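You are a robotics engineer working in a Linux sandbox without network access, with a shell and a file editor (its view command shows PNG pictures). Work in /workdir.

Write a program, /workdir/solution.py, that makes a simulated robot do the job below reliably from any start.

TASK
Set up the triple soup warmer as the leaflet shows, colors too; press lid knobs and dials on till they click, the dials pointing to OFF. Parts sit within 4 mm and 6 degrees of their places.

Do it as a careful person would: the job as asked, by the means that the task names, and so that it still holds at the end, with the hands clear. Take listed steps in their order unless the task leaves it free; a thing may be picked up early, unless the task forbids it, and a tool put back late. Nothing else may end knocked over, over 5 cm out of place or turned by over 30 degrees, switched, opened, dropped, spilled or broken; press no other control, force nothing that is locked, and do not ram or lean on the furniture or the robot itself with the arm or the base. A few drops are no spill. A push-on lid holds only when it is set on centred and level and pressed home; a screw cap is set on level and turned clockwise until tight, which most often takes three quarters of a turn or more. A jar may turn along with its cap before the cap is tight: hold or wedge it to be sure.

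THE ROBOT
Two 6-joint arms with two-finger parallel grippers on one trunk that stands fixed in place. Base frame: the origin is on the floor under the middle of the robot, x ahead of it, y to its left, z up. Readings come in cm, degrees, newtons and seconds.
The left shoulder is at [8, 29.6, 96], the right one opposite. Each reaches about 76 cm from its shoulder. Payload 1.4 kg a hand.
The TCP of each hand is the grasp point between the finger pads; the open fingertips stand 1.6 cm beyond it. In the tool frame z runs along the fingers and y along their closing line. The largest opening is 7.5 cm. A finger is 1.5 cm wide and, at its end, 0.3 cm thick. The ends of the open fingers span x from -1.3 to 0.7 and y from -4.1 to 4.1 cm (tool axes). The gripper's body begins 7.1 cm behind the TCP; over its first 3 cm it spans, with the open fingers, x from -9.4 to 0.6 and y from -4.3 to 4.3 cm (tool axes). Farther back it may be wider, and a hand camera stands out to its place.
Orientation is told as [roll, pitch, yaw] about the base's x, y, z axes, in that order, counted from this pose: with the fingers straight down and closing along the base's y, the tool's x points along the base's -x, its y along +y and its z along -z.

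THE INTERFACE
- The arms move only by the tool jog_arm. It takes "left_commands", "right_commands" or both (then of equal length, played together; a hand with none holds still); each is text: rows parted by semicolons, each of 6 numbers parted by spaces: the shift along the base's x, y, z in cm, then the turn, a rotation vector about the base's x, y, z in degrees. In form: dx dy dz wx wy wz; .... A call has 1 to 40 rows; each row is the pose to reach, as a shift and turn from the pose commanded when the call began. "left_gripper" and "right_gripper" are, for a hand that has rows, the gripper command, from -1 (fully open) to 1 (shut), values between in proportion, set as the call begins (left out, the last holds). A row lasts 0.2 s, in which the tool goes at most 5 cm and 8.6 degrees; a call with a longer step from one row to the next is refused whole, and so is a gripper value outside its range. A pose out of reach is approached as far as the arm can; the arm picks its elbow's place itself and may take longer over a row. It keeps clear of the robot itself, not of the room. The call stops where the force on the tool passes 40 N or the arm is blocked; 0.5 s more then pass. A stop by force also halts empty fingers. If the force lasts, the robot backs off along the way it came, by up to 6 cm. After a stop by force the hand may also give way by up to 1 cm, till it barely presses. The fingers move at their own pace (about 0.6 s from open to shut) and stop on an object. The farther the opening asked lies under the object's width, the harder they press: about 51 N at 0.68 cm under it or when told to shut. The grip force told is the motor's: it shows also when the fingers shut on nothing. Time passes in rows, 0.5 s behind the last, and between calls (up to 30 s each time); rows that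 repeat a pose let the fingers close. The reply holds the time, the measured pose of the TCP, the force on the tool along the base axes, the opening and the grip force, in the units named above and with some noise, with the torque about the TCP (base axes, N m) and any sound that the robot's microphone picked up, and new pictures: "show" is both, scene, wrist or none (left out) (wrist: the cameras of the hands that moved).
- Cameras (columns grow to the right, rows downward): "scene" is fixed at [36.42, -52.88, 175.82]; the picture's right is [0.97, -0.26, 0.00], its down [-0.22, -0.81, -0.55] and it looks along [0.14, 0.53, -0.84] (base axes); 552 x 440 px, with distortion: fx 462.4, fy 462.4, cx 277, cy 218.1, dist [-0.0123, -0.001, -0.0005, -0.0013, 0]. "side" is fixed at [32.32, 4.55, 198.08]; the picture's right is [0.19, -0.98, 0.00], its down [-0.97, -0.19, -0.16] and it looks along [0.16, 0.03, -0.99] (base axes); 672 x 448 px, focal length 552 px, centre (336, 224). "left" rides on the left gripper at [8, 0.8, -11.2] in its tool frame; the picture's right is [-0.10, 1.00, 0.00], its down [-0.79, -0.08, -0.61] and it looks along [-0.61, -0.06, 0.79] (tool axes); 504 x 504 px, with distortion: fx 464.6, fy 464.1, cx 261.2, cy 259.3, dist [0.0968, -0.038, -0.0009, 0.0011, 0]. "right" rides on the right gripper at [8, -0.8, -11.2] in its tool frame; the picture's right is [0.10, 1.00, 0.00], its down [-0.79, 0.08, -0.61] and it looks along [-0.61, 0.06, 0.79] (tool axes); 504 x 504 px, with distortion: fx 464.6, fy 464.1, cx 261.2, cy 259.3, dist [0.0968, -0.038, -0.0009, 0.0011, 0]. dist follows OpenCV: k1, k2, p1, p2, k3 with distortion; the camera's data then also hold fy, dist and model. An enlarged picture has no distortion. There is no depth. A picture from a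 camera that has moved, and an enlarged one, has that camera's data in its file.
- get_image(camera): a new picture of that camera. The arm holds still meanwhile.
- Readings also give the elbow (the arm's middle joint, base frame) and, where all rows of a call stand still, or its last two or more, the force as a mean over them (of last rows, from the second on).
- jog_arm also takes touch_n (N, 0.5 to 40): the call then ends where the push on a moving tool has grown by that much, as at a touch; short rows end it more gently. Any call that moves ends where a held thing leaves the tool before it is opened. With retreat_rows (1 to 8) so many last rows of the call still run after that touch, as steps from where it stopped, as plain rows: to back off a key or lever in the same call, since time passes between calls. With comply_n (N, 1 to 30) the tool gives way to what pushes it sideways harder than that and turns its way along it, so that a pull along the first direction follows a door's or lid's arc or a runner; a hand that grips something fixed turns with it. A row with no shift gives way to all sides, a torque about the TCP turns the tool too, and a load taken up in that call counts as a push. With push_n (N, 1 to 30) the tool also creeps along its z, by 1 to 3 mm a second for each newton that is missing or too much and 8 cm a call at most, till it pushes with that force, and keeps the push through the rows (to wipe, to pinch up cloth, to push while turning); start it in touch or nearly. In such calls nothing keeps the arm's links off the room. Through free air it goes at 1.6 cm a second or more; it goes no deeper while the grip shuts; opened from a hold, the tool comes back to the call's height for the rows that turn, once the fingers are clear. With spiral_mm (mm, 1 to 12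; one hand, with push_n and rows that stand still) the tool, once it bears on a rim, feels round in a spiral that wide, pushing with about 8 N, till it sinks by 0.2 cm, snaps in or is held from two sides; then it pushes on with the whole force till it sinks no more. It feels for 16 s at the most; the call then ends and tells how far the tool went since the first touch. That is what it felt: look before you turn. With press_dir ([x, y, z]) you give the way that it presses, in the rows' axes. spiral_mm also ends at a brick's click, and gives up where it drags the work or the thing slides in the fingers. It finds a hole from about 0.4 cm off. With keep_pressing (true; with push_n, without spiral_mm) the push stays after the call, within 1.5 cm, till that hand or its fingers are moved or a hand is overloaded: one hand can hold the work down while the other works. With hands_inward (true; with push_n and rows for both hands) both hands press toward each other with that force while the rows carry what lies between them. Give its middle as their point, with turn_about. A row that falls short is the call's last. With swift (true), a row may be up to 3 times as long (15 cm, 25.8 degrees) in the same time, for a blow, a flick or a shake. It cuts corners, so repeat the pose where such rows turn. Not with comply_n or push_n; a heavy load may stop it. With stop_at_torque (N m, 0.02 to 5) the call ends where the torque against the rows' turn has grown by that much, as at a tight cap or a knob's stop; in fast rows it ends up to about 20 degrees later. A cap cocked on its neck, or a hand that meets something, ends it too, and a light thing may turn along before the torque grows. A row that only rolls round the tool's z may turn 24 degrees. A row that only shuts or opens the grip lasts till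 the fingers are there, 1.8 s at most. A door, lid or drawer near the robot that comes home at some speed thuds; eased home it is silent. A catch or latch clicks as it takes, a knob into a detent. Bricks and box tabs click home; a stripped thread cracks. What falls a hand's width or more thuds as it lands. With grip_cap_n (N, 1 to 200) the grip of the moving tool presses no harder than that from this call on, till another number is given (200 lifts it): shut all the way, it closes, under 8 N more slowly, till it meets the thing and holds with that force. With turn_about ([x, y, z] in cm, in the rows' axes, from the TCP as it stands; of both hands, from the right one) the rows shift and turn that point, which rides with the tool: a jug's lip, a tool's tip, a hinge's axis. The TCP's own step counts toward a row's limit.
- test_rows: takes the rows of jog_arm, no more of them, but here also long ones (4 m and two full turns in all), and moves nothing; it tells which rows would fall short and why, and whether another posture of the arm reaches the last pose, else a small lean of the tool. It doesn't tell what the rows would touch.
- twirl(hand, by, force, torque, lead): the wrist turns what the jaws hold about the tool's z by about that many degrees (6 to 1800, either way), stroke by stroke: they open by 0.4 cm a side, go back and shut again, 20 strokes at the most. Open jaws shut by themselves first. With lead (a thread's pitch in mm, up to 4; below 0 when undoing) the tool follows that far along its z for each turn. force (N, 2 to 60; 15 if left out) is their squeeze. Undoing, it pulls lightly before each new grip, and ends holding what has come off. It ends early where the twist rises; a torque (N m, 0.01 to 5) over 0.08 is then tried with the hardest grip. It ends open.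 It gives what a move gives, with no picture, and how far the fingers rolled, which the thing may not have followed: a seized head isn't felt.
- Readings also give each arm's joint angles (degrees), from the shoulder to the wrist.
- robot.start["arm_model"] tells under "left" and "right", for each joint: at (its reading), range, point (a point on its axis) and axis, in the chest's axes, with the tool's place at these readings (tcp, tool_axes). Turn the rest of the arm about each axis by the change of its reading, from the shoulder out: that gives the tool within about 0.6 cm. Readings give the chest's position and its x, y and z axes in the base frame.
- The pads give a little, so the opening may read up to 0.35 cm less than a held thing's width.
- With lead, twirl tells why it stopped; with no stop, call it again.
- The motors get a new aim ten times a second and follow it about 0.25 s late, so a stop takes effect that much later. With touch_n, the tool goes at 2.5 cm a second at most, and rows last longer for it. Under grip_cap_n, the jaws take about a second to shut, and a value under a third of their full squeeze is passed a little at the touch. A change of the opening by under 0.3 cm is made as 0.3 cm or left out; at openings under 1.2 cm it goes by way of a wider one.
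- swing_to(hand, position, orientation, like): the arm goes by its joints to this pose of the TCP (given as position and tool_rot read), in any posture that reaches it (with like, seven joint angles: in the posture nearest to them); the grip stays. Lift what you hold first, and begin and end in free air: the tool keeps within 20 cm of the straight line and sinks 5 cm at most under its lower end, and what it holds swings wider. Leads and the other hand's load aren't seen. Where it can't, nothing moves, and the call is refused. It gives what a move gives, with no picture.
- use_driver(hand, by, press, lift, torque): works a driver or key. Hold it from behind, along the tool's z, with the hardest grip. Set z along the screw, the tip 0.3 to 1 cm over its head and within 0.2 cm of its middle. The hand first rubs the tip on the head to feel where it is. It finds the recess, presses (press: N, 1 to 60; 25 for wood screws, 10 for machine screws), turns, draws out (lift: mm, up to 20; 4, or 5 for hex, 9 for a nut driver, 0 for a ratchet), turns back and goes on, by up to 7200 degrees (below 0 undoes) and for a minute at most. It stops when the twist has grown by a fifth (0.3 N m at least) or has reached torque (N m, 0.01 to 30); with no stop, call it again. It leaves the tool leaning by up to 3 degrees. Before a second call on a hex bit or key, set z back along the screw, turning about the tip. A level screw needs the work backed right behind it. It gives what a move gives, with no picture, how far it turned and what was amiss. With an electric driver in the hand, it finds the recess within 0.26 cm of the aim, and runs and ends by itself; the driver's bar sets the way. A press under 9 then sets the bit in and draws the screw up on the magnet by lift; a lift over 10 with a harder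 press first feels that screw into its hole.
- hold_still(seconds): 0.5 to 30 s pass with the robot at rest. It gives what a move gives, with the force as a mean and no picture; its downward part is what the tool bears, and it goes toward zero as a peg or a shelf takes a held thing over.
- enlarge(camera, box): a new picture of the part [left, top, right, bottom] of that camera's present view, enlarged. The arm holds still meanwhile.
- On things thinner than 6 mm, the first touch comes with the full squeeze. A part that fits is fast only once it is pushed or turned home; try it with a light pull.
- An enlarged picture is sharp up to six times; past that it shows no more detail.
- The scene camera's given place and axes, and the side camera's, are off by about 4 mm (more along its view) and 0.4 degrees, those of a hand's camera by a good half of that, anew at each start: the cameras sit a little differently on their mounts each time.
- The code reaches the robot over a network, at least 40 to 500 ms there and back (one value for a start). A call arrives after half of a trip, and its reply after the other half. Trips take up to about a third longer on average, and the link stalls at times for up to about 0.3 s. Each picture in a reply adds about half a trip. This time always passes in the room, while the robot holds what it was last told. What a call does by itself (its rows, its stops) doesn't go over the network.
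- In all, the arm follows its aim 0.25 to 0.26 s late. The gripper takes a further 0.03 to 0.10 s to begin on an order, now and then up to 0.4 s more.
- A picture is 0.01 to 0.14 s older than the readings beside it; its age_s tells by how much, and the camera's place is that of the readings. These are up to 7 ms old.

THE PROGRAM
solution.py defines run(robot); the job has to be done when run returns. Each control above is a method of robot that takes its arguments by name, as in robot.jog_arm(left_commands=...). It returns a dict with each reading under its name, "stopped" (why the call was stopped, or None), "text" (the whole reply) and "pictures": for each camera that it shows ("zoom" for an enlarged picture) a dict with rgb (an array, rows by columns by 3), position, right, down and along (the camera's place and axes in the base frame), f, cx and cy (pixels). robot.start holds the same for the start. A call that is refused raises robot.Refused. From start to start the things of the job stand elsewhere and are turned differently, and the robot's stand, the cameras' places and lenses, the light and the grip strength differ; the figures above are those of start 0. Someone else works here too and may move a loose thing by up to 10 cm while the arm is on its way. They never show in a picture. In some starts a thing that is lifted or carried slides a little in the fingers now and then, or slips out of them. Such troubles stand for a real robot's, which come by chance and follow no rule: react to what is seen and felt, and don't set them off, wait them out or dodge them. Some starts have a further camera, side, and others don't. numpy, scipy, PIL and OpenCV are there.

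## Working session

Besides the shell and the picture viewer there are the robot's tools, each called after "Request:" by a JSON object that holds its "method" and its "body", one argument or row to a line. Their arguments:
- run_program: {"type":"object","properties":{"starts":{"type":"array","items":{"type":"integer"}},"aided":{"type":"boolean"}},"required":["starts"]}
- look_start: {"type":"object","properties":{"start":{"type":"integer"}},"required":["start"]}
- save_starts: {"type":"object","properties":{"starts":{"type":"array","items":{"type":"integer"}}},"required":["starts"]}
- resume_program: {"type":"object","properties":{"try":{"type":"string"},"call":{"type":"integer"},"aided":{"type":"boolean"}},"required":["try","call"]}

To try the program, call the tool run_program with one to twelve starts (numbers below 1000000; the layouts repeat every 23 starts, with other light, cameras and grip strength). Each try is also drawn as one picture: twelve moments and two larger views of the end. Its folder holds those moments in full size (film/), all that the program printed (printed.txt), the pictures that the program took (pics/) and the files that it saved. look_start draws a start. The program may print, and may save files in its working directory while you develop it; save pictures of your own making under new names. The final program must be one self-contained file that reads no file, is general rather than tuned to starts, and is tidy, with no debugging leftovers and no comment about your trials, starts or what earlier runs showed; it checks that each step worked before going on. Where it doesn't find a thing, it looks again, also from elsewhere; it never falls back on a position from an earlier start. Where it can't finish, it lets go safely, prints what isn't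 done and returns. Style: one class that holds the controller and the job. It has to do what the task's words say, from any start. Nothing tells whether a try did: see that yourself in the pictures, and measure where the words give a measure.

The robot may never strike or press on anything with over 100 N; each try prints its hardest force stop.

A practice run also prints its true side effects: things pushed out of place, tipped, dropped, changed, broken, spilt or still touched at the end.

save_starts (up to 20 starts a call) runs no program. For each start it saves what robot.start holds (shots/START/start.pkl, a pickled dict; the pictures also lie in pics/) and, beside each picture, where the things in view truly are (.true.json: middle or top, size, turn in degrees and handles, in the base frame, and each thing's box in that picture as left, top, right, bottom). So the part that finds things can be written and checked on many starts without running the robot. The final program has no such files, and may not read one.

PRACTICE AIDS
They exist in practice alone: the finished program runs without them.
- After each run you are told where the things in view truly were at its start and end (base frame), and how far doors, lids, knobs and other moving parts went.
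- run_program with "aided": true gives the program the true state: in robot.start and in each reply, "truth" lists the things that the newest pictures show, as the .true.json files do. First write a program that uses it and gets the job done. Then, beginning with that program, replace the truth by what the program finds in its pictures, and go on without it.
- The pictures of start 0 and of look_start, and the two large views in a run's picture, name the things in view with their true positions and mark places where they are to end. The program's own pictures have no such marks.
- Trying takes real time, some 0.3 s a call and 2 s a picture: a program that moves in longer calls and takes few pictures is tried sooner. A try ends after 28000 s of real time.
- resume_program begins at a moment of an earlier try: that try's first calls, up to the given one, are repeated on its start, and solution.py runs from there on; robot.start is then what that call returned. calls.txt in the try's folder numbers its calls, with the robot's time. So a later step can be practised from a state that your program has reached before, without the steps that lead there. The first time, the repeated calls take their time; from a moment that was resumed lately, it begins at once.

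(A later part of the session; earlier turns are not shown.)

```bash
cd /workdir; cat src/d_estimate.py
```

```text
# ---------------------------------------------------------------- the controller and the job

class SoupWarmerJob:
    def __init__(self, robot):
        self.robot = robot
        self.random = np.random.default_rng(0)
        self.frames, self.things, self.cov = [], [], np.zeros((0, 0))
        self.boards, self.seats, self.known_costs = {}, leaflet_seats(), {}
        pictures = robot.start["pictures"]
        self.fixed = [self.add_camera(name, None, camera_pose(pictures[name]), pictures[name], 0.5, 0.4)
                      for name in ("scene", "side") if name in pictures]
        self.arms = [self.add_arm("left", 1), self.add_arm("right", -1)]

    # ------------------------------------------------------------ frames and their filter

    def add_frame(self, name, parent, pose, sigma, **more):
        size = len(self.cov)
        self.cov = np.pad(self.cov, (0, 6))
        frame = Record(name=name, parent=parent, pose=pose, slots=slice(size, size + 6),
                       basis=np.eye(6), learnt=np.zeros(6), **more)
        self.frames.append(frame)
        self.loosen(frame, sigma)
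        return frame

    def add_camera(self, name, parent, pose, picture, shift, swing):
        return self.add_frame(name, parent, pose, [shift] * 3 + [swing] * 3, lens=lens_of(picture))

    def add_arm(self, name, side):
        start, arm = self.robot.start, Record(name=name, side=side, slack=np.zeros(6), load=None, finger_fits=0)
        arm.base = self.add_frame(name + " base", None, at(8, 30 * side, 96), [0.4] * 3 + [0.2, 0.5, 0.2])
        arm.flange = self.add_frame(name + " joints", arm.base, np.eye(4), [0.5, 1.0, 1.0, 2.0, 1.5, 3.5])
        arm.bend = self.add_frame(name + " bend", arm.flange, np.eye(4), [0.25] * 3 + [0.5] * 3)
        arm.hand = self.add_frame(name + " hand", arm.bend, np.eye(4), SWAY)
        arm.fingers = [self.add_frame("finger", arm.hand, np.eye(4), np.zeros(6), kind="finger", shape=shape_)
                       for shape_ in FINGERS]
        self.take_reading(arm, start)
        arm.aim, arm.sag = arm.q, np.zeros(6)
        arm.mount = inverse(arm.read) @ camera_pose(start["pictures"][name])
        arm.camera = self.add_camera(name, arm.hand, arm.mount, start["pictures"][name], 0.2, 0.25)
        arm.body = shape([np.zeros((0, 10))], camera_bodies(arm.mount), step=0.9)
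        arm.cloud = np.vstack([arm.body.cloud] + [skin(body, 2.2) for body in HAND_BODIES])
        return arm

    def partner(self, arm):
        return next(other for other in self.arms if other is not arm)

    def holder(self, thing):
        return next((arm for arm in self.arms if arm.load is thing), None)

    def take_reading(self, arm, reply):
        angles = reply[arm.name + "_tool_rot"]
        self.set_read(arm, rigid(Rotation.from_euler("xyz", angles, degrees=True).as_matrix() @ DOWN,
                                 reply[arm.name + "_position"]))
        arm.gap, arm.posture = reply[arm.name + "_finger_gap"], reply[arm.name + "_joint angles"]
        for finger, side in zip(arm.fingers, (1, -1)):
            finger.pose = at(y=side * arm.gap / 2)

    def set_read(self, arm, pose):
        """Takes in where the motors say the tool is; what was learnt about its sway fades with the way gone."""
        q = joints_for(arm.side, pose)
        way = q - getattr(arm, "q", q)
        arm.q, arm.read, arm.slack = q, pose, np.clip(arm.slack - way, -BACKLASH, BACKLASH)
        true = q + arm.slack + arm.flange.learnt
        arm.flange.pose = at(-8, -30 * arm.side, -96) @ forward(arm.side, true)
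        arm.flange.basis = np.kron(np.eye(2), arm.flange.pose[:3, :3].T) @ joint_twists(arm.side, true)
        kept = np.exp(-np.linalg.norm(way) / SWAY_RANGE)
        arm.hand.pose = screw(kept * between(np.eye(4), arm.hand.pose))
        self.remap(arm.hand, kept * np.eye(6))
        self.loosen(arm.hand, SWAY * np.sqrt(1 - kept ** 2))

    def world(self, frame):
        return np.eye(4) if frame is None else self.world(frame.parent) @ frame.pose

    def relative(self, frame, origin):
        return inverse(self.world(origin)) @ self.world(frame)

    def drift(self, frame):
        """Maps the filter's errors to a frame's twist, in world axes about the world's origin."""
        if frame is None:
            return np.zeros((6, len(self.cov)))
        matrix = self.drift(frame.parent)
        matrix[:, frame.slots] += in_world(self.world(frame)) @ frame.basis
        return matrix

    def drift_from(self, frame, origin):
        """The same for its twist against another frame, in its own axes."""
        return np.linalg.solve(in_world(self.world(frame)), self.drift(frame) - self.drift(origin))

    def doubt(self, frame, origin):
        matrix = self.drift_from(frame, origin)
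        return np.sqrt(np.abs(np.diag(matrix @ self.cov @ matrix.T)))

    def loosen(self, frame, sigma):
        self.cov[frame.slots, frame.slots] += np.diag(np.square(sigma)) if np.ndim(sigma) == 1 else sigma

    def remap(self, frame, matrix):
        self.cov[frame.slots] = matrix @ self.cov[frame.slots]
        self.cov[:, frame.slots] = self.cov[:, frame.slots] @ matrix.T

    def reset(self, frame, parent, pose, sigma):
        frame.parent, frame.pose = parent, pose
        self.remap(frame, np.zeros((6, 6)))
        self.loosen(frame, sigma)

    def hang(self, frame, parent):
        """Lets a frame ride on another one from now on."""
        change = np.eye(len(self.cov))
        change[frame.slots] = self.drift_from(frame, parent)
        self.cov = change @ self.cov @ change.T
        frame.pose, frame.parent = self.relative(frame, parent), parent

    def correct(self, matrix, cov, information, twist):
        """The filter's update, from a fitted twist whose prior covariance was cov."""
        cross = self.cov @ matrix.T
        change = cross @ np.linalg.solve(cov, twist)
        self.cov -= cross @ information @ np.linalg.solve(np.eye(len(cov)) + cov @ information, cross.T)
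        self.cov = (self.cov + self.cov.T) / 2
        for frame in self.frames:
            step = screw(frame.basis @ change[frame.slots])
            frame.pose, frame.learnt = frame.pose @ step, frame.learnt + change[frame.slots]
            if hasattr(frame, "kind") and np.trace(step) < 3.999:
                self.remap(frame, np.kron(np.eye(2), step[:3, :3].T))

    def observe(self, matrix, values, sigma):
        """The filter's update from measured values of some of its errors."""
        cov = matrix @ self.cov @ matrix.T + 1e-8 * np.eye(len(matrix))
        noise = np.diag(np.square(sigma))
        self.correct(matrix, cov, np.linalg.inv(noise), cov @ np.linalg.solve(cov + noise, values))

    def snapshot(self):
        return self.cov.copy(), [(frame.parent, frame.pose, frame.learnt) for frame in self.frames]

    def restore(self, snapshot):
        self.cov = snapshot[0].copy()
        for frame, state in zip(self.frames, snapshot[1]):
            frame.parent, frame.pose, frame.learnt = state

    def rest_on(self, part, pose):
        """Tells the filter that a part stands level at the height of this pose on its parent."""
        error = between(np.eye(4), inverse(part.pose) @ at(*part.pose[:2, 3], pose[2, 3], heading(part.pose)))
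        self.observe(self.drift_from(part, part.parent)[2:5], error[2:5], [0.04, 0.4, 0.4])

    # ------------------------------------------------------------ seeing

    def arm_solids(self, arm, links=True):
        pose = self.world(arm.hand)
        solids = placed(HAND_SOLIDS, pose)
        for finger in arm.fingers:
            solids += placed(finger.shape.solids, pose @ finger.pose)
        if links:
            points = joint_points(arm.side, arm.q)
            solids += [solid(beam(a, b, 4.2)) for a, b in zip(points, points[1:])] + placed(arm.body.solids, pose)
        return solids

    def present(self, *but):
        return [thing for thing in self.things if not thing.lost and all(thing is not other for other in but)]

    def solids_of(self, things):
        return [s for thing in things for s in placed(thing.shape.solids, self.world(thing))]

    def bulk_of(self, things):
        return [s for thing in things for s in placed(thing.shape.bulk, self.world(thing))]

    def blockers(self, camera):
        solids = [s for arm in self.arms for s in self.arm_solids(arm, camera is not arm.camera)]
        return solids + self.solids_of(self.present())

    def visible_edges(self, view, thing, spacing=3.5):
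        """Points and tangents of the edges that a thing should show, in the camera's frame."""
        eye, pose, edges = self.world(view.camera), self.world(thing), thing.shape.edges
        points, normals, facing = outline(edges, carry(inverse(pose), eye[:3, 3]))
        seen = inverse(eye) @ pose
        local = carry(seen, points)
        density = facing * SAMPLE_STEP * view.lens.focal[0] / np.maximum(local[:, 2], 2) / spacing
        keep = np.flatnonzero((edges[:, 9] < density) & framed(view.lens, local))
        keep = keep[~hidden(view.blockers, carry(pose, points[keep]), eye[:3, 3])]
        keep = keep[::len(keep) // 500 + 1]
        tangents = unit(edges[keep, 3:6] - edges[keep, 7:8] * normals[keep])
        return local[keep], tangents @ seen[:3, :3].T

    def fit(self, view, things, slack=FIT_SLACK, jump=None, needed=0.4):
        """Fits things to a picture as one rigid group; with jump, the first may have moved by that covariance."""
        shown = [self.visible_edges(view, thing) for thing in things]
        points, tangents = (np.vstack(part) for part in zip(*shown))
        if len(points) < 20:
            return None
        pivot = points.mean(0)
        to_pivot = np.linalg.inv(in_world(self.world(view.camera) @ at(*pivot)))
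        drift = sum(len(s[0]) * self.drift(thing) for s, thing in zip(shown, things) if len(s[0])) / len(points)
        matrix = to_pivot @ (drift - self.drift(view.camera))
        cov = matrix @ self.cov @ matrix.T + np.diag(np.square(slack))
        if jump is not None:
            cov += matrix[:, things[0].slots] @ jump @ matrix[:, things[0].slots].T
        points, tangents = points[::len(points) // 600 + 1], tangents[::len(points) // 600 + 1]
        fit = max((settle(view, points, tangents, pivot, cov, twist)
                   for twist in likely_twists(view, points, tangents, pivot, cov, self.random)), key=lambda f: f.score)
        fit.matrix, fit.cov, fit.good = matrix, cov, fit.quality > needed + 3 / fit.count
        return fit

    def accept(self, fit):
        if fit and fit.good:
            self.correct(fit.matrix, fit.cov, fit.information, fit.twist)
        return fit

    def track(self, view, thing, jump):
        """Fits one thing where it should be, or where it has slipped or been pushed to if that fits clearly better."""
        fit, holder = self.fit(view, [thing], needed=0.3), self.holder(thing)
        if fit and fit.quality < 0.9 and (view.camera is holder.camera if holder else not thing.snapped):
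            moved = self.fit(view, [thing], jump=jump, needed=0.3 if fit.good else 0.4)
            if moved and moved.good and moved.score > fit.score + 0.07:
                self.loosen(thing, jump)
                self.accept(moved)
                view.blockers = self.blockers(view.camera)
                return self.accept(self.fit(view, [thing], GROUP_SLACK, needed=0.3))
        return self.accept(fit)

    def jump_of(self, thing):
        """The covariance of a sudden move: a slide between the pads, or a push over the table."""
        if self.holder(thing):
            pad = lever(thing.pose[:3, 3] - PAD)
            root = np.kron(np.eye(2), thing.pose[:3, :3].T) @ pad @ np.diag([0.35, 0.06, 0.35, 1.5, 6, 1.5])
        else:
            sigma = [0.5, 0.5, 0.05, 0.5, 0.5, 4] if thing.kind in HANDLING else [0.3, 0.3, 0.01, 0.02, 0.02, 0.7]
            root = np.kron(np.eye(2), self.world(thing)[:3, :3].T) @ np.diag(sigma)
        return root @ root.T

    def take_view(self, camera, around=None, size=11):
        """A new picture; a fixed camera's is enlarged around a point."""
        if around is None:
            picture = self.robot.get_image(camera=camera.name)["pictures"][camera.name]
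        else:
            point, lens = carry(inverse(self.world(camera)), around), camera.lens
            half = lens.size * np.clip(size * lens.focal[0] / point[2] / lens.size[1], 1 / 12, 0.5)
            centre = np.clip(project(lens, point), half, lens.size - half)
            box = [int(v) for v in np.r_[centre - half, centre + half]]
            picture = self.robot.enlarge(camera=camera.name, box=box)["pictures"]["zoom"]
        for arm in self.arms:
            if camera is arm.camera:
                self.set_read(arm, camera_pose(picture) @ inverse(arm.mount))
        view = digest(picture)
        view.camera, view.blockers = camera, self.blockers(camera)
        return view

    def study(self, view, focus=()):
        """Corrects the filter from a picture. Returns whether each thing in focus fits, None if it isn't in view."""
        for arm in self.arms:
            if view.camera is arm.camera and arm.finger_fits < 4 and arm.gap > 4 and arm.load is None:
                fit = self.accept(self.fit(view, arm.fingers, [0.08] * 3 + [0.1] * 3, needed=0.5))
                arm.finger_fits += bool(fit and fit.good)
                view.blockers = self.blockers(view.camera)
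        counts = [(len(self.visible_edges(view, t)[0]), t) for t in self.present() if not self.holder(t)]
        still = [t for count, t in sorted(counts, key=lambda pair: -pair[0]) if count >= 20]
        if still and self.doubt(view.camera, still[0])[3:].max() > 0.3:
            self.accept(self.fit(view, still, GROUP_SLACK, needed=0.25))
            view.blockers = self.blockers(view.camera)
        others = [t for t in still if not any(t is f for f in focus)]
        for thing in others[:6] + [t for t in others[6:] if t.sightings < 2]:
            self.note(view, thing, self.accept(self.fit(view, [thing])))
        return [self.note(view, thing, self.track(view, thing, self.jump_of(thing))) for thing in focus]

    def note(self, view, thing, fit):
        """Counts a sighting and reads the thing's colour or pointer."""
        if fit and fit.good:
            thing.sightings += 1
            if thing.kind in COLOURED:
                colours = self.colours_at(view, thing, COLOURED[thing.kind])
                if np.isfinite(colours[:, 0]).sum() > 8:
                    red, green = np.nanmedian(colours, axis=0)[:2]
                    thing.tints.append((red - green) / (red + green + 10))
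            if thing.kind == "dial":
                self.read_pointer(view, thing)
        return fit and fit.good

    def colours_at(self, view, thing, points):
        eye, points = self.world(view.camera), carry(self.world(thing), points)
        local = carry(inverse(eye), points)
        colours = sample(view.image, project(view.lens, local)[None])[0]
        colours[hidden(view.blockers, points, eye[:3, 3]) | ~framed(view.lens, local)] = np.nan
        return colours

    def redness_at(self, view, dial, points):
        colours = self.colours_at(view, dial, points.reshape(-1, 3)).reshape(points.shape)
        return (colours[..., 0] - colours[..., 1]) / (colours[..., 0] + colours[..., 1] + 20)

    def read_pointer(self, view, dial):
        """Measures a dial's turn from the red stripe on its -x: roughly by where it lies, finely by how it runs."""
        eye = self.relative(view.camera, dial)[:3, 3] - DIAL_FACE * UP
        scale = view.lens.focal[0] * eye[2] / (eye @ eye)
        redness = self.redness_at(view, dial, SPOKES).mean(1)
        if scale < 5 or np.isfinite(redness).mean() < 0.5:
            return
        near = np.nanargmax(redness) + np.arange(-10, 11)
        around = redness[near % len(SPOKES)] - np.nanmedian(redness)
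        if not np.isfinite(around).all() or around.max() < 0.06:
            return
        angle, sigma = wrap(centroid(around, near) * 360 / len(SPOKES)), 2 + 20 / scale
        rows = self.redness_at(view, dial, carry(at(yaw=angle), STRIPE))
        rows -= np.percentile(rows, 20)
        if rows.max(1).min() > max(0.06, 0.6 * rows.max()):
            slope = np.polyfit(STRIPE[:, 0, 0], centroid(rows, STRIPE[0, :, 1]), 1)[0]
            angle, sigma = angle + np.degrees(slope), 0.3 + 8 / scale
        self.loosen(dial, [0, 0, 0, 0, 0, max(0, abs(angle) - 2 * sigma)])
        self.observe(self.drift_from(dial, view.camera)[5:], [angle], [sigma])
        dial.pointer_seen = True

    def look(self, arm, focus, far=0, enough=None):
        """Looks with a hand's camera, then with up to so many others, until enough() or they lose sight of the focus.

        Returns for each picture whether the last thing in focus was where it is now believed to be.
        """
        results = [self.study(self.take_view(arm.camera), focus)[-1]] if arm else []
        others = self.fixed + [other.camera for other in self.arms if other is not arm] if far else []
        sights = [len(self.visible_edges(Record(camera=c, lens=c.lens, blockers=self.blockers(c)), focus[-1], 0.5)[0])
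                  for c in others]
        for i in np.argsort(sights)[::-1][:far]:
            if sights[i] > 25 and not (enough and any(results) and enough()):
                around = carry(self.world(focus[-1]), 2 * UP)
                results.append(self.study(self.take_view(others[i], around), focus)[-1])
        return results

    def measure(self, arm, part, against, accuracy):
        """Looks until a part's place against another frame is known that well. Returns whether it was seen."""
        focus = [against, part] if hasattr(against, "kind") else [part]
        return any(self.look(arm, focus, 3, lambda: self.doubt(part, against)[:2].max() < accuracy))
```

```bash
cd /workdir; cat src/b_kit.py; cat dev/t_tint.py; cat dev/devrun.py
```

```text
# ---------------------------------------------------------------- the kit, as measured

TABLE, TRAY, LEDGE, DECK = 74.0, 0.8, 3.6, 7.2
BAYS = (13.5, 0.0, -13.5)
SLOT, PIN, SOCKET, CUP_RING = (-9.5, 3.2), (-9.4, -3.4), (7.17, 0.0), (9.03, -6.77)


def warmer_shape():
    edges = [rim(6.5, 21.5, DECK), posts(6.5, 21.5, LEDGE, DECK),
             line((-6.6, -21.45, 3.57), (-12.2, -21.45, 3.57), (-12.2, 21.45, 3.57), (-6.6, 21.45, 3.57)),
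             ring(2.55, 5.32, *CUP_RING), ring(2.28, 5.32, *CUP_RING), ring(2.55, 2.03, *CUP_RING),
             flank((2.55, 2.03), (2.55, 5.32), *CUP_RING)]
    bodies = [block(6.5, 21.5, 0, DECK), block(2.9, 21.5, 0, LEDGE, -9.4),
              drum((2.55, 2.03), (2.55, 5.32), x=CUP_RING[0], y=CUP_RING[1])]
    for y in BAYS:
        slot, pin, socket = ((px, py + y) for px, py in (SLOT, PIN, SOCKET))
        edges += [ring(5.215, DECK, 0, y), flank((0.29, LEDGE), (0.29, 4.68), *pin),
                  rim(0.68, 2.67, 4.72, *slot), rim(0.455, 2.46, 4.72, *slot), posts(0.68, 2.67, LEDGE, 4.72, *slot),
                  rim(0.64, 1.555, 7.17, *socket), posts(0.64, 1.555, 4.5, 7.17, *socket)]
        bodies += [block(0.68, 2.67, LEDGE, 4.72, *slot), block(0.2, 0.2, LEDGE, 4.8, *pin),
                   block(0.64, 1.555, 4.5, 7.17, *socket)]
    return shape(edges, bodies, step=6)


def tray_shape(half_x, half_y, holders=()):
    edges, bodies = [rim(half_x - 0.06, half_y - 0.06, TRAY - 0.06)], [block(half_x, half_y, 0, TRAY)]
    for y, hx, hy, top in holders:
        edges += [rim(hx, hy, top, 0, y), posts(hx, hy, TRAY, top, 0, y)]
        bodies.append(block(hx, hy, TRAY, top, 0, y))
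    return shape(edges, bodies, step=6)


def dial_shape():
    return shape([ring(1.365, 1.8), ring(1.495, 0), flank((1.495, 0.05), (1.495, 1.6))],
                 [drum((1.495, 0), (1.495, 1.6), (1.365, 1.8))])


def knob_shape():
    return shape([ring(1.405, 2.14), ring(0.88, 0), flank((0.86, 0), (0.98, 0.61)),
                  flank((0.98, 0.61), (1.36, 1.29)), flank((1.36, 1.29), (1.405, 2.14))],
                 [drum((0.86, 0), (0.98, 0.61)), drum((0.98, 0.61), (1.36, 1.29), (1.405, 2.14), (0.6, 2.36))])


def marker_shape():
    return shape([rim(0.285, 2.285, 3.79), rim(0.285, 2.285, 0.01), posts(0.285, 2.285, 0, 3.8)],
                 [block(0.28, 2.29, 0, 3.8)])


def rest_shape():
    half = [(2.0, 3.6), (2.0, 6.9), (1.907, 7.3), (1.57, 7.76), (1.01, 7.93)]
    loop = half + [(-y, z) for y, z in half[::-1]]
    edges = [line(*[(x, y, z) for y, z in loop], radius=0.152) for x in (-0.657, 0.657)]
    edges += [rim(0.856, 2.36, 3.53), rim(0.856, 2.36, 2.29), posts(0.856, 2.36, 2.4, 3.4),
              rim(0.278, 1.185, 0), posts(0.278, 1.185, 0, 2.2)]
    return shape(edges, [block(0.856, 2.36, 2.29, 3.53), block(0.278, 1.185, 0, 2.29)],
                 [np.array([(x, 1.08 * y, z + 0.15) for y, z in loop for x in (-0.83, 0.83)])])


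def cup_shape():
    return shape([ring(2.02, 7.95), ring(1.895, 7.98), ring(2.02, 0), flank((2.035, 0), (2.035, 8))],
                 [drum((2.03, 0), (2.03, 7.95))])


def crock_shape():
    return shape([ring(5.615, 7.16), ring(4.68, 7.16), ring(5.645, 6.3), ring(4.7, 0.33),
                  flank((4.68, 0.5), (5.05, 6.3))],
                 [drum((4.63, 0), (5.0, 6.33), sides=24), drum((5.64, 6.33), (5.62, 7.17), sides=24)])


def lid_shape():
    return shape([ring(5.2, 0.975), ring(5.2, 0.73), ring(4.09, 1.08), ring(0.895, 2.83), ring(0.895, 1.85),
                  flank((0.895, 1.85), (0.895, 2.83)), flank((0.38, 2.83), (0.38, 3.85))],
                 [drum((5.2, 0.73), (5.2, 0.975), sides=24), drum((4, 1.08), (2, 1.75)),
                  drum((0.895, 1.85), (0.895, 2.83)), block(0.25, 0.25, 2.83, 4)], [drum((4.4, 0), (4.1, 1.1))])


def finger_shape(side):
    """One finger, with its pad in the plane y = 0 and its back toward side."""
    back = [(x, side * y, z) for x, y, z in ((0.65, 0.32, 1.35), (0.73, 0.5, 0), (0.79, 0.61, -1),
                                             (0.84, 0.86, -2), (0.93, 1.41, -3.5))]
    front = [(x, side * 0.06, z) for x, z in ((-0.72, 1.35), (-1.91, 0), (-3.14, -2), (-4.1, -3.5))]
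    sections = [[(near, 0, z), (near, side * thick, z), (far, 0, z), (far, side * thin, z)]
                for z, near, far, thick, thin in ((1.6, 0.65, -0.45, 0.28, 0.25), (0, 0.7, -1.88, 0.48, 0.35),
                                                  (-1.5, 0.8, -2.8, 0.7, 0.45), (-5.6, 1, -5.4, 2.4, 1))]
    return shape([line(*back), line(*front)],
                 [np.vstack(sections[:3]), np.vstack(sections[2:]), block(5, 1.4, -7.1, -5.6, -4.4, side * 1.4)])


def camera_bodies(mount):
    return [carry(mount, block(1, 1, -1, 1)), beam(np.array([-2, 0, -12.3]), mount[:3, 3], 0.5)]


HAND_BODIES = [block(5, 4.3, -10.1, -6.2, -4.4), drum((3, -20), (3, -10), x=-4.4, sides=8)]
HAND_SOLIDS = [solid(body) for body in HAND_BODIES]
HAND_SCREEN = solid(beam(np.array([-3, 0, -9]), np.array([-4.4, 0, -20]), 9))
FINGERS = finger_shape(1), finger_shape(-1)
SHAPES = dict(warmer=warmer_shape(), tray=tray_shape(14, 13.5),
              rack=tray_shape(3.5, 21, [(y, 0.52, 2.69, 1.95) for y in (-3.5, -10.5, -17.5)]
                              + [(y, 0.66, 1.52, 2.95) for y in (3.5, 10.5, 17.5)]),
              dial=dial_shape(), knob=knob_shape(), marker=marker_shape(), rest=rest_shape(),
              cup=cup_shape(), crock=crock_shape(), lid=lid_shape())

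# The boards of the kit: their shape, the side of the warmer to search first, and the parts that they bring.
BOARDS = {
    "warmer": ("warmer", None, []),
    "crock tray": ("tray", (-6, 40), [("crock", 7.2, -6.8), ("crock", -7.2, 6.8), ("crock", 7.2, 6.8),
                                      ("cup", -7.2, -6.8)]),
    "lid tray": ("tray", (-6, -38), [("lid", -7.2, -6.8), ("lid", 7.2, 6.8), ("lid", 7.2, -6.8)]
                 + [(kind, x, 11 - 4.8 * i) for kind, x in (("dial", -10.5), ("knob", -4.5)) for i in range(3)]),
    "rack": ("rack", (-18, 0), [("rest", 0, y) for y in (17.5, 10.5, 3.5)]
             + [("marker", 0, y) for y in (-3.5, -10.5, -17.5)]),
}

# The leaflet's steps in their order, each with its seats from left to right, and the colours in that order.
LEAFLET = {
    "dial": [(PIN[0], PIN[1] + y, LEDGE) for y in BAYS],
    "marker": [(SLOT[0], SLOT[1] + y, LEDGE) for y in BAYS],
    "rest": [(SOCKET[0], y, 5.0) for y in BAYS],
    "cup": [(*CUP_RING, 2.5)],
    "crock": [(0, y, 1.6) for y in BAYS],
    "lid": [(0, 0, 6.44)] * 3,
    "knob": [(0, 0, 2.83)] * 3,
}
STACKED_ON = {"lid": "crock", "knob": "lid"}
SIDES, COLOURS, TINTS = ("left", "middle", "right"), ("cream", "red", "green"), (0.05, 0.42, -0.11)
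MOST_TRIES, MOST_MOVES = 8, 70


def leaflet_seats():
    seats = []
    for kind, spots in LEAFLET.items():
        lower = [seat for seat in seats if seat.kind == STACKED_ON.get(kind)] or [None] * 3
        seats += [Record(name=f"{side} {kind}" if len(spots) > 1 else kind, kind=kind, pose=at(*spot), bay=bay,
                         colour=colour, below=below, part=None)
                  for spot, side, colour, bay, below in zip(spots, SIDES, COLOURS, BAYS, lower)]
    return seats


HOLLOWS = dict(warmer=[((0, y, 1.6), 5.2) for y in BAYS], crock=[((0, 0, 0.5), 4.68)])

# Where to read the colours, and the patch of a dial's face that holds its pointer.
COLOURED = dict(crock=drum((5.15, 7.2), (5.68, 6.75)),
                marker=np.array([(x, y, z) for x, z in ((-0.3, 3.4), (0, 3.82), (0.3, 3.4))
                                 for y in np.linspace(-1.9, 1.9, 12)]))
DIAL_FACE = 1.82
STRIPE = np.array([[(x, y, DIAL_FACE) for y in np.linspace(-0.35, 0.35, 29)] for x in np.linspace(-1.15, -0.2, 12)])
SPOKES = np.array([carry(at(yaw=yaw), STRIPE[:6].mean(1)) for yaw in range(0, 360, 2)])

# The offsets at which a seat may lie from where it is believed to be, and which of them a try at each would catch.
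MISSES = np.mgrid[-0.6:0.61:0.05, -0.6:0.61:0.05].reshape(2, -1).T
CATCHES = np.linalg.norm(MISSES[:, None] - MISSES, axis=2) < 0.17


def handling(width, opening, tips, entry, play=0.1, drops=(0.1,), grips=((0, 0, 0),), weight=0.1, symmetry=0,
             flat=False, press=False, falls=(90, 180), shy=0.0):
    """How a kind of part is handled.

    width, opening: between the pads, holding and coming down; tips: height of the fingertips on the part;
    grips: the pads' places ahead of and beside its axis, and their skew; entry, play: the depth of its seat and how
    well it must be lined up; drops: heights to let go at; symmetry: the turn after which it looks the same (0 if
    round); flat: it is gripped square and can't stand alone; falls: how far it is tipped when it has fallen;
    shy: how far the pads then stay back from its axis, to keep the fingertips off the ground.
    """
    return Record(**locals())


HANDLING = dict(
    dial=handling(3.0, 4.6, 0.4, 1.25, symmetry=360, press=True),
    marker=handling(4.6, 6.2, 1.9, 1.15, symmetry=360, flat=True, falls=(90,), shy=0.8),
    rest=handling(4.35, 6.0, 5.5, 2.17, 0.1, (0.1, 0.6, 1.1, 1.5), ((0.35, 0, 0), (-0.25, 0, 18.2), (-0.25, 0, -18.2)),
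                  symmetry=180, flat=True, falls=(90,), shy=0.45),
    cup=handling(4.07, 5.3, 6.7, 2.8, 0.13, (0.2, 0.7, 1.2, 1.7), ((-0.15, 0, 0),), weight=0.85),
    crock=handling(1.15, 2.6, 5.9, 5.6, 0.2, (0.15,), ((0, -5.15, 0), (0, 5.15, 0)), weight=3.3, falls=(81, 180)),
    lid=handling(1.8, 3.8, 1.95, 0.75, 0.14, weight=1.2, falls=(148,)),
    knob=handling(2.8, 4.4, 0.7, 1.2, press=True, falls=(80, 180), shy=0.3),
)

# Space to keep out of, and where the hands wait and look from, as position, then azimuth and tilt.
ROOM = [solid(block(45, 70, 50, TABLE, 81.5, 18)), solid(block(60, 10, 50, 150, 50, -62))]
LEAFLET_SPACE = solid(np.array([(x, y, z) for x, z in ((13, 0), (25, 35), (45, 35), (45, 0)) for y in (-30, 30)]))
WITHIN_BOTH_REACHES = np.array([30, 10])
PARKS = dict(left=((34, 42, 104), (-30, 38)), right=((31, -29, 104), (48, 45)))
OUTLOOKS = [("left", (44, 18, 98), (-10, 5)), ("right", (44, -16, 95), (15, 5)), ("left", (46, 50, 99), (25, 10)),
            ("left", (40, 28, 100), (0, 5)), ("left", (40, 6, 100), (-25, 5)), ("right", (42, -4, 98), (45, 15))]
import sys,pickle,glob,re
sys.path.insert(0,'/workdir/dev')
import devrun
from dbg import *
np.set_printoptions(precision=2,suppress=True,linewidth=200)
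for d in sorted(sum([glob.glob('/workdir/runs/%s*'%p) for p in sys.argv[1:]],[])):
    L=open(d+'/log.txt').read();out=[]
    for kind in('marker','crock'):
        m=re.search(r'(\d+) t\d+ CHECKPOINT '+kind,L)
        if not m: continue
        n,D=pickle.load(open(d+'/ck_%s.pkl'%m.group(1),'rb'))[:2]
        P=[t for t in D['things'] if t.kind==kind]
        out.append(kind[:2]+' '+' | '.join('%2d %5.2f %5.2f %5.2f'%(len(t.tints),*np.percentile(t.tints,(10,50,90))) if t.tints else 'none' for t in P))
    print(d[-8:],'  '.join(out))
"""Dev wrapper: logs, overlays, checkpoints."""
import sys,os,pickle,time,json,traceback,glob
sys.path.insert(0,'/workdir/dev')
import job
import cv2;cv2.setNumThreads(1)
from dbg import *
class Rob:
    noside=False
    def __init__(s,r,n=0): s.r=r;s.start={**r.start,'pictures':{k:v for k,v in r.start['pictures'].items() if k!='side' or not Rob.noside}};s.n=n;s.Refused=r.Refused;s.t=r.start.get('t',0);s.real=0
    def __getattr__(s,k):
        def f(**kw):
            if s.t>Rob.limit: raise SystemError('too long')
            t0=time.time();s.n+=1;rep=getattr(s.r,k)(**kw);s.real+=time.time()-t0;s.t=rep.get('t',s.t);s.last=rep
            for l in rep['text'].split('\n'):
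                if not l.startswith(('left','right','t:','chest','stops so')) and k in('jog_arm','swing_to') and l.strip(): print('    TEXT',s.n,l[:200])
            return rep
        return f
def ps(T): return '[%.2f %.2f %.2f | %.1f %.1f %.1f]'%(*T[:3,3],*turn_vector(T[:3,:3]))
class Dev(SoupWarmerJob):
    stop=None;fakes={};shove=None;keep=False;only=None;drops={};dropping=False
    def open_seats(s,kind): return super().open_seats(kind) if not Dev.only or kind in Dev.only else []
    def review(s):
        s.log('REVIEW');return super().review()
    def travel(s,arm,pose,gap=None):
        p=arm.load
        s.dropping=bool(p and not any(hasattr(t,'fell') for t in s.things if t.kind==p.kind) and not hasattr(p,'dropped') and s.luck.random()<Dev.drops.get(p.kind,0))
        if p: p.dropped=True
        return super().travel(arm,pose,gap)
    def search(s,part):
        s.log('SEARCH',part.name,ps(s.world(part)),'tries',part.tries);super().search(part);s.log('FOUND',part.name,ps(s.world(part)),'lean %.0f'%lean(s.world(part)),'pointer',part.pointer_seen,'tints',np.round(part.tints,2))
    def inspect(s,point,size):
        r=super().inspect(point,size);s.flush();return r
    def dump(s,name,*more):
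        s.flush();r=s.robot;s.robot=None;s.known_costs={};pickle.dump((r.n,s.__dict__,*more),open('%s_%d.pkl'%(name,r.n),'wb'));s.robot=r
    def __init__(s,robot): os.makedirs('o',exist_ok=True);s.moves=[];s.cur=None;s.luck=np.random.default_rng(int(os.getcwd().split('start')[-1].split('_')[0]));super().__init__(Rob(robot))
    def log(s,*a): print('%d t%.0f'%(s.robot.n,s.robot.t),*a,flush=True)
    def take_view(s,camera,around=None,size=11):
        s.flush();v=super().take_view(camera,around,size);v.pic=s.robot.last['pictures'][camera.name if around is None else 'zoom'];v.rgb=v.pic['rgb'];v.n=s.robot.n;v.notes=[];s.cur=v;return v
    def flush(s):
        v=s.cur;s.cur=None
        if v is None: return
        v.blockers=s.blockers(v.camera);a=[a for a in s.arms if a.camera is v.camera]
        cv2.imwrite('o/%03d.jpg'%v.n,overlay(s,v,s.present()+(a[0].fingers if a else []),1.5),[1,88])
        if 'warmer' in s.boards:
            W=s.boards['warmer'];arm=a[0] if a else next((x for x in s.arms if x.load),s.arms[0])
            pickle.dump(dict(n=v.n,cam=v.camera.name,pic={k:x for k,x in v.pic.items() if k!='rgb'},eye=s.relative(v.camera,W),hand=s.relative(arm.hand,W),gap=arm.gap,q=1,held=arm.load and arm.load.kind,
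                things=[(t.name,t.kind,s.relative(t,W)) for t in s.present()]),open('o/%03d.pkl'%v.n,'wb'))
    def note(s,view,thing,fit):
        if fit: view.notes.append('%s%.0f'%(thing.kind[:2],fit.quality*100)+('' if fit.good else '!'))
        return super().note(view,thing,fit)
    def study(s,view,focus=()):
        r=super().study(view,focus);x=''
        if focus:
            f=focus[-1];o=focus[0] if len(focus)>1 else f.parent
            x='| %s %s sd%s'%(f.name,ps(s.relative(f,o)),s.doubt(f,o)[:3].round(2))+(' inhand '+ps(f.pose) if any(a.load is f for a in s.arms) else '')
        s.log('  see',view.camera.name,' '.join(view.notes),x);return r
    def send(s,arm,aims,*a,**o):
        s.flush();q0,a0=arm.q,arm.aim
        if s.dropping:
            s.dropping=False;k=int(s.luck.uniform(.15,.9)*(len(aims)-3))+1;super().send(arm,aims[:k]);s.log('DROPPING',arm.load.name,k,len(aims),ps(s.world(arm.load)))
            super().send(arm,aims[k:k+3],**{arm.name+'_gripper':float(1-min(7.5,HANDLING[arm.load.kind].opening+1)/3.75)})
            p=arm.load;p.fell=True;s.hang(p,None);arm.load,p.lost=None,True;raise RuntimeError('dropped on purpose')
        try: return super().send(arm,aims,*a,**o)
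        finally: s.moves.append(dict(n=s.robot.n,side=arm.side,q0=q0,a0=a0,aims=np.array(aims),q=arm.q,sag=s.holding_lead(arm,arm.q),load=arm.load and arm.load.kind,F=np.array(s.robot.last.get(arm.name+'_wrist_force',0)),who=sys._getframe(2).f_code.co_name))
    def steer(s,arm,pose,point,tol,tries=4):
        n=s.robot.n;e=lambda:between(s.world(arm.hand)@at(*point),pose@at(*point));e0=e();r=super().steer(arm,pose,point,tol,tries);s.log('  steer',s.robot.n-n,e0,'->',e());return r
    def push(s,arm,pose,forces):
        r=super().push(arm,pose,forces);s.log('  push',np.array(forces[0]),len(forces),'F',np.array(s.robot.last.get(arm.name+'_wrist_force',0)),'off',s.offset(arm,pose) if arm.load else between(pose,s.world(arm.hand)));return r
    def lower(s,arm,pose):
        s.log('  lower from',s.offset(arm,pose));r=super().lower(arm,pose);s.log('  lower',r,'off',between(pose@arm.load.pose,s.world(arm.load)),'F',np.array(s.robot.last.get(arm.name+'_wrist_force',0)));return r
    def set_grip(s,arm,gap): super().set_grip(arm,gap);s.log('  grip',gap,'->',arm.gap)
    def pick(s,part,m):
        G=steadied(s.world(part))@m.grasp;P=levelled(s.world(m.target[0])@m.target[1])@m.grasp
        az=lambda T:np.degrees(np.arctan2(-T[0,1],T[1,1]))
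        s.log('PICK',part.name,ps(s.world(part)),m.arm.name,'cost %.1f tilt %.0f az %.0f->%.0f drop %.1f'%(m.cost,np.degrees(np.arccos(-G[2,2])),az(G),az(P),m.drop),'to',P[:3,3],'final' if m.final else 'RELAY','lean %.0f->%.0f'%(lean(s.world(part)),lean(m.target[1])))
        return super().pick(part,m)
    def weigh(s,part,views,pose,slack):
        r=super().weigh(part,views,pose,slack);s.T.append((r[0]*(1.15 if slack[2]<.1 else 1),part.pose,r[2]));return r
    def locate(s,part,views,centre,radius,needed):
        t0=time.process_time();s.T=[];s.dump('loc',[t is part for t in s.things].index(True),[(v.pic,v.camera,v.blockers) for v in views],centre);r=super().locate(part,views,centre,radius,needed);T=s.T;s.T=[]
        s.log('LOCATE',part.name,centre,radius,[v.camera.name for v in views],'cpu %.0f'%(time.process_time()-t0));seen=[]
        for e,pose,fits in sorted(T,key=lambda t:-t[0]):
            if any(np.linalg.norm(pose[:3,3]-m)<1.5 and pose[:3,2]@z>.9 for m,z in seen) or len(seen)>1: continue
            seen.append((pose[:3,3],pose[:3,2]));print('      CAND %.2f'%e,ps(pose),'lean %.0f'%lean(pose),[(f.count,round(float(f.quality),2)) for f in fits if f])
        return r
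    def attempt(s,*a):
        r=super().attempt(*a)
        if not r: s.log('MISHAP in',a[0].__name__)
        return r
    def sits_in(s,part,seat):
        r=super().sits_in(part,seat);s.log('SEATED' if r else 'NOT SEATED',part.name,ps(inverse(seat.pose)@s.relative(part,s.place_in(seat)[0])));return r
    def find_board(s,view,group,beside):
        super().find_board(view,group,beside);s.log('board',group[0].name,not group[0].lost,ps(group[0].pose),' '.join(view.notes));view.notes=[]
    def advance(s,parts,seats):
        s.dump('ck');r=s.robot
        s.log('CHECKPOINT',parts[0].kind,'real %.0f cpu %.0f'%(r.real,time.process_time()),time.strftime('%H:%M:%S'))
        if Dev.stop==parts[0].kind: raise SystemError('stop')
        if Dev.shove==parts[0].kind: Dev.shove=None;W=s.boards['warmer'];W.pose=W.pose@at(*s.luck.uniform(-1,1,2)*(2,7),0,s.luck.uniform(-6,6));s.log('SHOVED',ps(W.pose))
        for p in parts:
            if Dev.fakes.get(p.kind,0)>sum(hasattr(t,'faked') for t in s.things if t.kind==p.kind) and not hasattr(p,'faked') and p.parent is p.home[0] and not p.lost and not any(getattr(t,'faked',0)==1 for t in s.things):
                here=s.world(p)[:3,3];spots=[x for x in s.free_spots(p,here) if 3<np.linalg.norm((s.world(x[0])@x[1])[:3,3]-here)<10.5 and x[0] is p.parent]
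                p.faked=2
                if spots: x=spots[s.luck.integers(len(spots))];s.log('FAKE MOVE',p.name,ps(s.world(p)));p.pose=x[1]@at(yaw=heading(p.pose));p.home=x[0],x[1];p.faked=1;p.tries=-.9;s.log('   to',ps(s.world(p)))
        if any(getattr(p,'faked',0)==1 and p.lost for p in parts):
            for p in parts: p.faked=2 if getattr(p,'faked',0)==1 else getattr(p,'faked',None) or 0;p.faked or delattr(p,'faked')
        return super().advance(parts,seats)
def mixed(robot,*cfgs):
    main(robot,**cfgs[int(os.getcwd().split('start')[-1].split('_')[0])%len(cfgs)])
def main(robot,resume=None,stop=None,only=None,drops={},limit=1750,shove=None,fakes={},noside=False):
    Rob.noside=noside
    Dev.fakes=fakes;Dev.shove=shove;Dev.stop=stop;Dev.only=only;Dev.drops=drops;Rob.limit=limit;out=sys.stdout;sys.stdout=open('log.txt','w')
    if resume:
        n,d=pickle.load(open(glob.glob('/workdir/runs/'+resume)[0],'rb'));J=Dev.__new__(Dev);J.__dict__.update(d);J.robot=Rob(robot,n);os.makedirs('o',exist_ok=True);J.survey=lambda:None
        J.survey=None;del J.survey;Dev.survey=lambda s:None
        for t in J.things: t.shape=SHAPES[t.kind]
    else: J=Dev(robot);Dev.survey=SoupWarmerJob.survey
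    try: J.run()
    except Exception: traceback.print_exc(file=sys.stdout)
    J.flush();pickle.dump(J.moves,open('moves.pkl','wb'))
    J.log('END real %.0f cpu %.0f'%(J.robot.real,time.process_time()),'joint offsets',[a.flange.learnt for a in J.arms])
    if 'warmer' in J.boards:
        W=J.boards['warmer'];print('warmer',ps(W.pose))
        for s in J.seats:
            if s.part: e=J.relative(s.part,W);n=np.array(LEAFLET[s.kind][COLOURS.index(s.colour)][:2])+(0,s.bay*(s.kind in STACKED_ON));print('FINAL',s.kind,s.colour,'%.2f'%np.linalg.norm(e[:2,3]-n),e[:2,3]-n,'z %.2f lean %.1f yaw %.1f'%(e[2,3],lean(e),heading(e)))
    sys.stdout.flush();sys.stdout=out;print([l.strip()[:80] for l in open('log.txt') if l[:3] in('The','Not','Tra','the','I c','no ')][-6:])
```

```bash
cd /workdir; sed -n 248,324p src/f_job.py
```

```text
                    break
                above = at(z=drop) @ end @ at(yaw=spin)
                putting = self.grasp_costs(arm, part, above, tipped, target[2] + 1.5 - drop) + 1.5 * drop
                total = taking + (putting.min(2, keepdims=True) if free else putting)
                index = np.unravel_index(total.argmin(), total.shape)
                if total[index] < best.cost:
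                    extra = 360 / total.shape[2] * (putting[index[:2]].argmin() - index[2]) if free else spin
                    best = Record(cost=total[index], arm=arm, grasp=grasps[index], way=(start @ grasps[index])[:3, 2],
                                  drop=drop, source=source, target=(target[0], target[1] @ at(yaw=extra), target[2]),
                                  final=False)
        return best

    def place_of(self, part):
        """Where a part is, and how deep it sits in what surrounds it."""
        if part.parent is None:
            return None, part.pose, max(0, -self.headroom(part))
        return part.parent, part.pose, 0 if part.parent.kind == "tray" else HANDLING[part.kind].entry

    def place_in(self, seat):
        return seat.below.part if seat.below else self.boards["warmer"], seat.pose, HANDLING[seat.kind].entry

    def headroom(self, part):
        """How far a part is above what lies below it, wells counted as covered."""
        cloud = carry(self.world(part), part.shape.cloud)
        return (cloud[:, 2] - heights(self.solids_of(self.present(part)), cloud[:, :2], TABLE)).min()

    def free_spots(self, part, near, stance=np.eye(4)):
        """Places where a part can be set down for a while, well apart and the nearest to a point first."""
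        rule, cloud = HANDLING[part.kind], carry(stance, part.shape.cloud)
        if rule.flat and lean(stance) < 1:
            return [(*part.home, rule.entry)]
        foot = np.abs(cloud[cloud[:, 2] < (0.1 if lean(stance) < 1 else 1.5), :2]).max() + 0.4
        spots, half = [], np.array([14, 13.5])
        grid = np.mgrid[-1:1:15j, -1:1:15j].reshape(2, -1).T * (half - min(foot, 2.1))
        poses = np.array([at(x, y, TRAY) for x, y in grid[(half - np.abs(grid)).max(1) > foot - 0.01]])
        for tray in (board for board in self.boards.values() if board.kind == "tray"):
            places = self.world(tray) @ poses
            clear = gaps(self.bulk_of(self.present(part, tray)), places, cloud, 2.5).min(0)
            costs = np.linalg.norm(places[:, :2, 3] - near[:2], axis=1) - 4 * clear
            spots += [(cost, tray, pose @ stance) for cost, pose, room in zip(costs, poses, clear) if room > 0.7]
        chosen = []
        for _, tray, pose in sorted(spots, key=lambda spot: spot[0]):
            if all(other is not tray or np.linalg.norm(pose[:2, 3] - taken[:2, 3]) > 3.5 for other, taken, _ in chosen):
                chosen.append((tray, pose, 0))
        return chosen

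    def seating_move(self, part, seat):
        """Straight to the seat if a hand can do that well, else by way of a spot on a tray."""
        source, target = self.place_of(part), self.place_in(seat)
        best = self.plan(part, source, target)
        best.final, total = True, best.cost
        for tray, pose, depth in self.free_spots(part, WITHIN_BOTH_REACHES)[:4] if total > 9 else ():
            square = heading(self.relative(target[0], tray))
            for spin in (square - 40, square, square + 40) if part.kind == "dial" else (0,):
                stop = tray, pose @ at(yaw=spin), depth
                onward = self.plan(part, stop, target).cost + 3
                if onward < total and (first := self.plan(part, source, stop)).cost + onward < total:
                    best, total = first, first.cost + onward
        return best

    def righting_move(self, part):
        """The first of the moves that stand a fallen part up; it may have to be laid down nearer, or turned, before."""
        source, here = self.place_of(part), self.world(part)[:3, 3]
        front = np.array([30, np.clip(here[1], -20, 55)])
        upright = self.free_spots(part, here)[:2] + self.free_spots(part, front)[:3]
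        best = min((self.plan(part, source, spot) for spot in upright), key=lambda move: move.cost)
        if best.cost < 14:
            return best
        lying = [spot for stance in stances(part.kind, HANDLING[part.kind].falls[:1], 30)
                 for spot in self.free_spots(part, front, stance)[:2]]
        to_go = np.array([min(self.plan(part, spot, other).cost for other in upright) + 4 for spot in lying])
        to_go = (np.array([[0 if other is spot else self.plan(part, spot, other).cost + 4 for other in lying]
                           for spot in lying]) + to_go).min(1)
        moves = [(best.cost, best)] + [((move := self.plan(part, source, spot)).cost + rest, move)
                                       for spot, rest in zip(lying, to_go) if np.isfinite(rest)]
        return min(moves, key=lambda entry: entry[0])[1]
```

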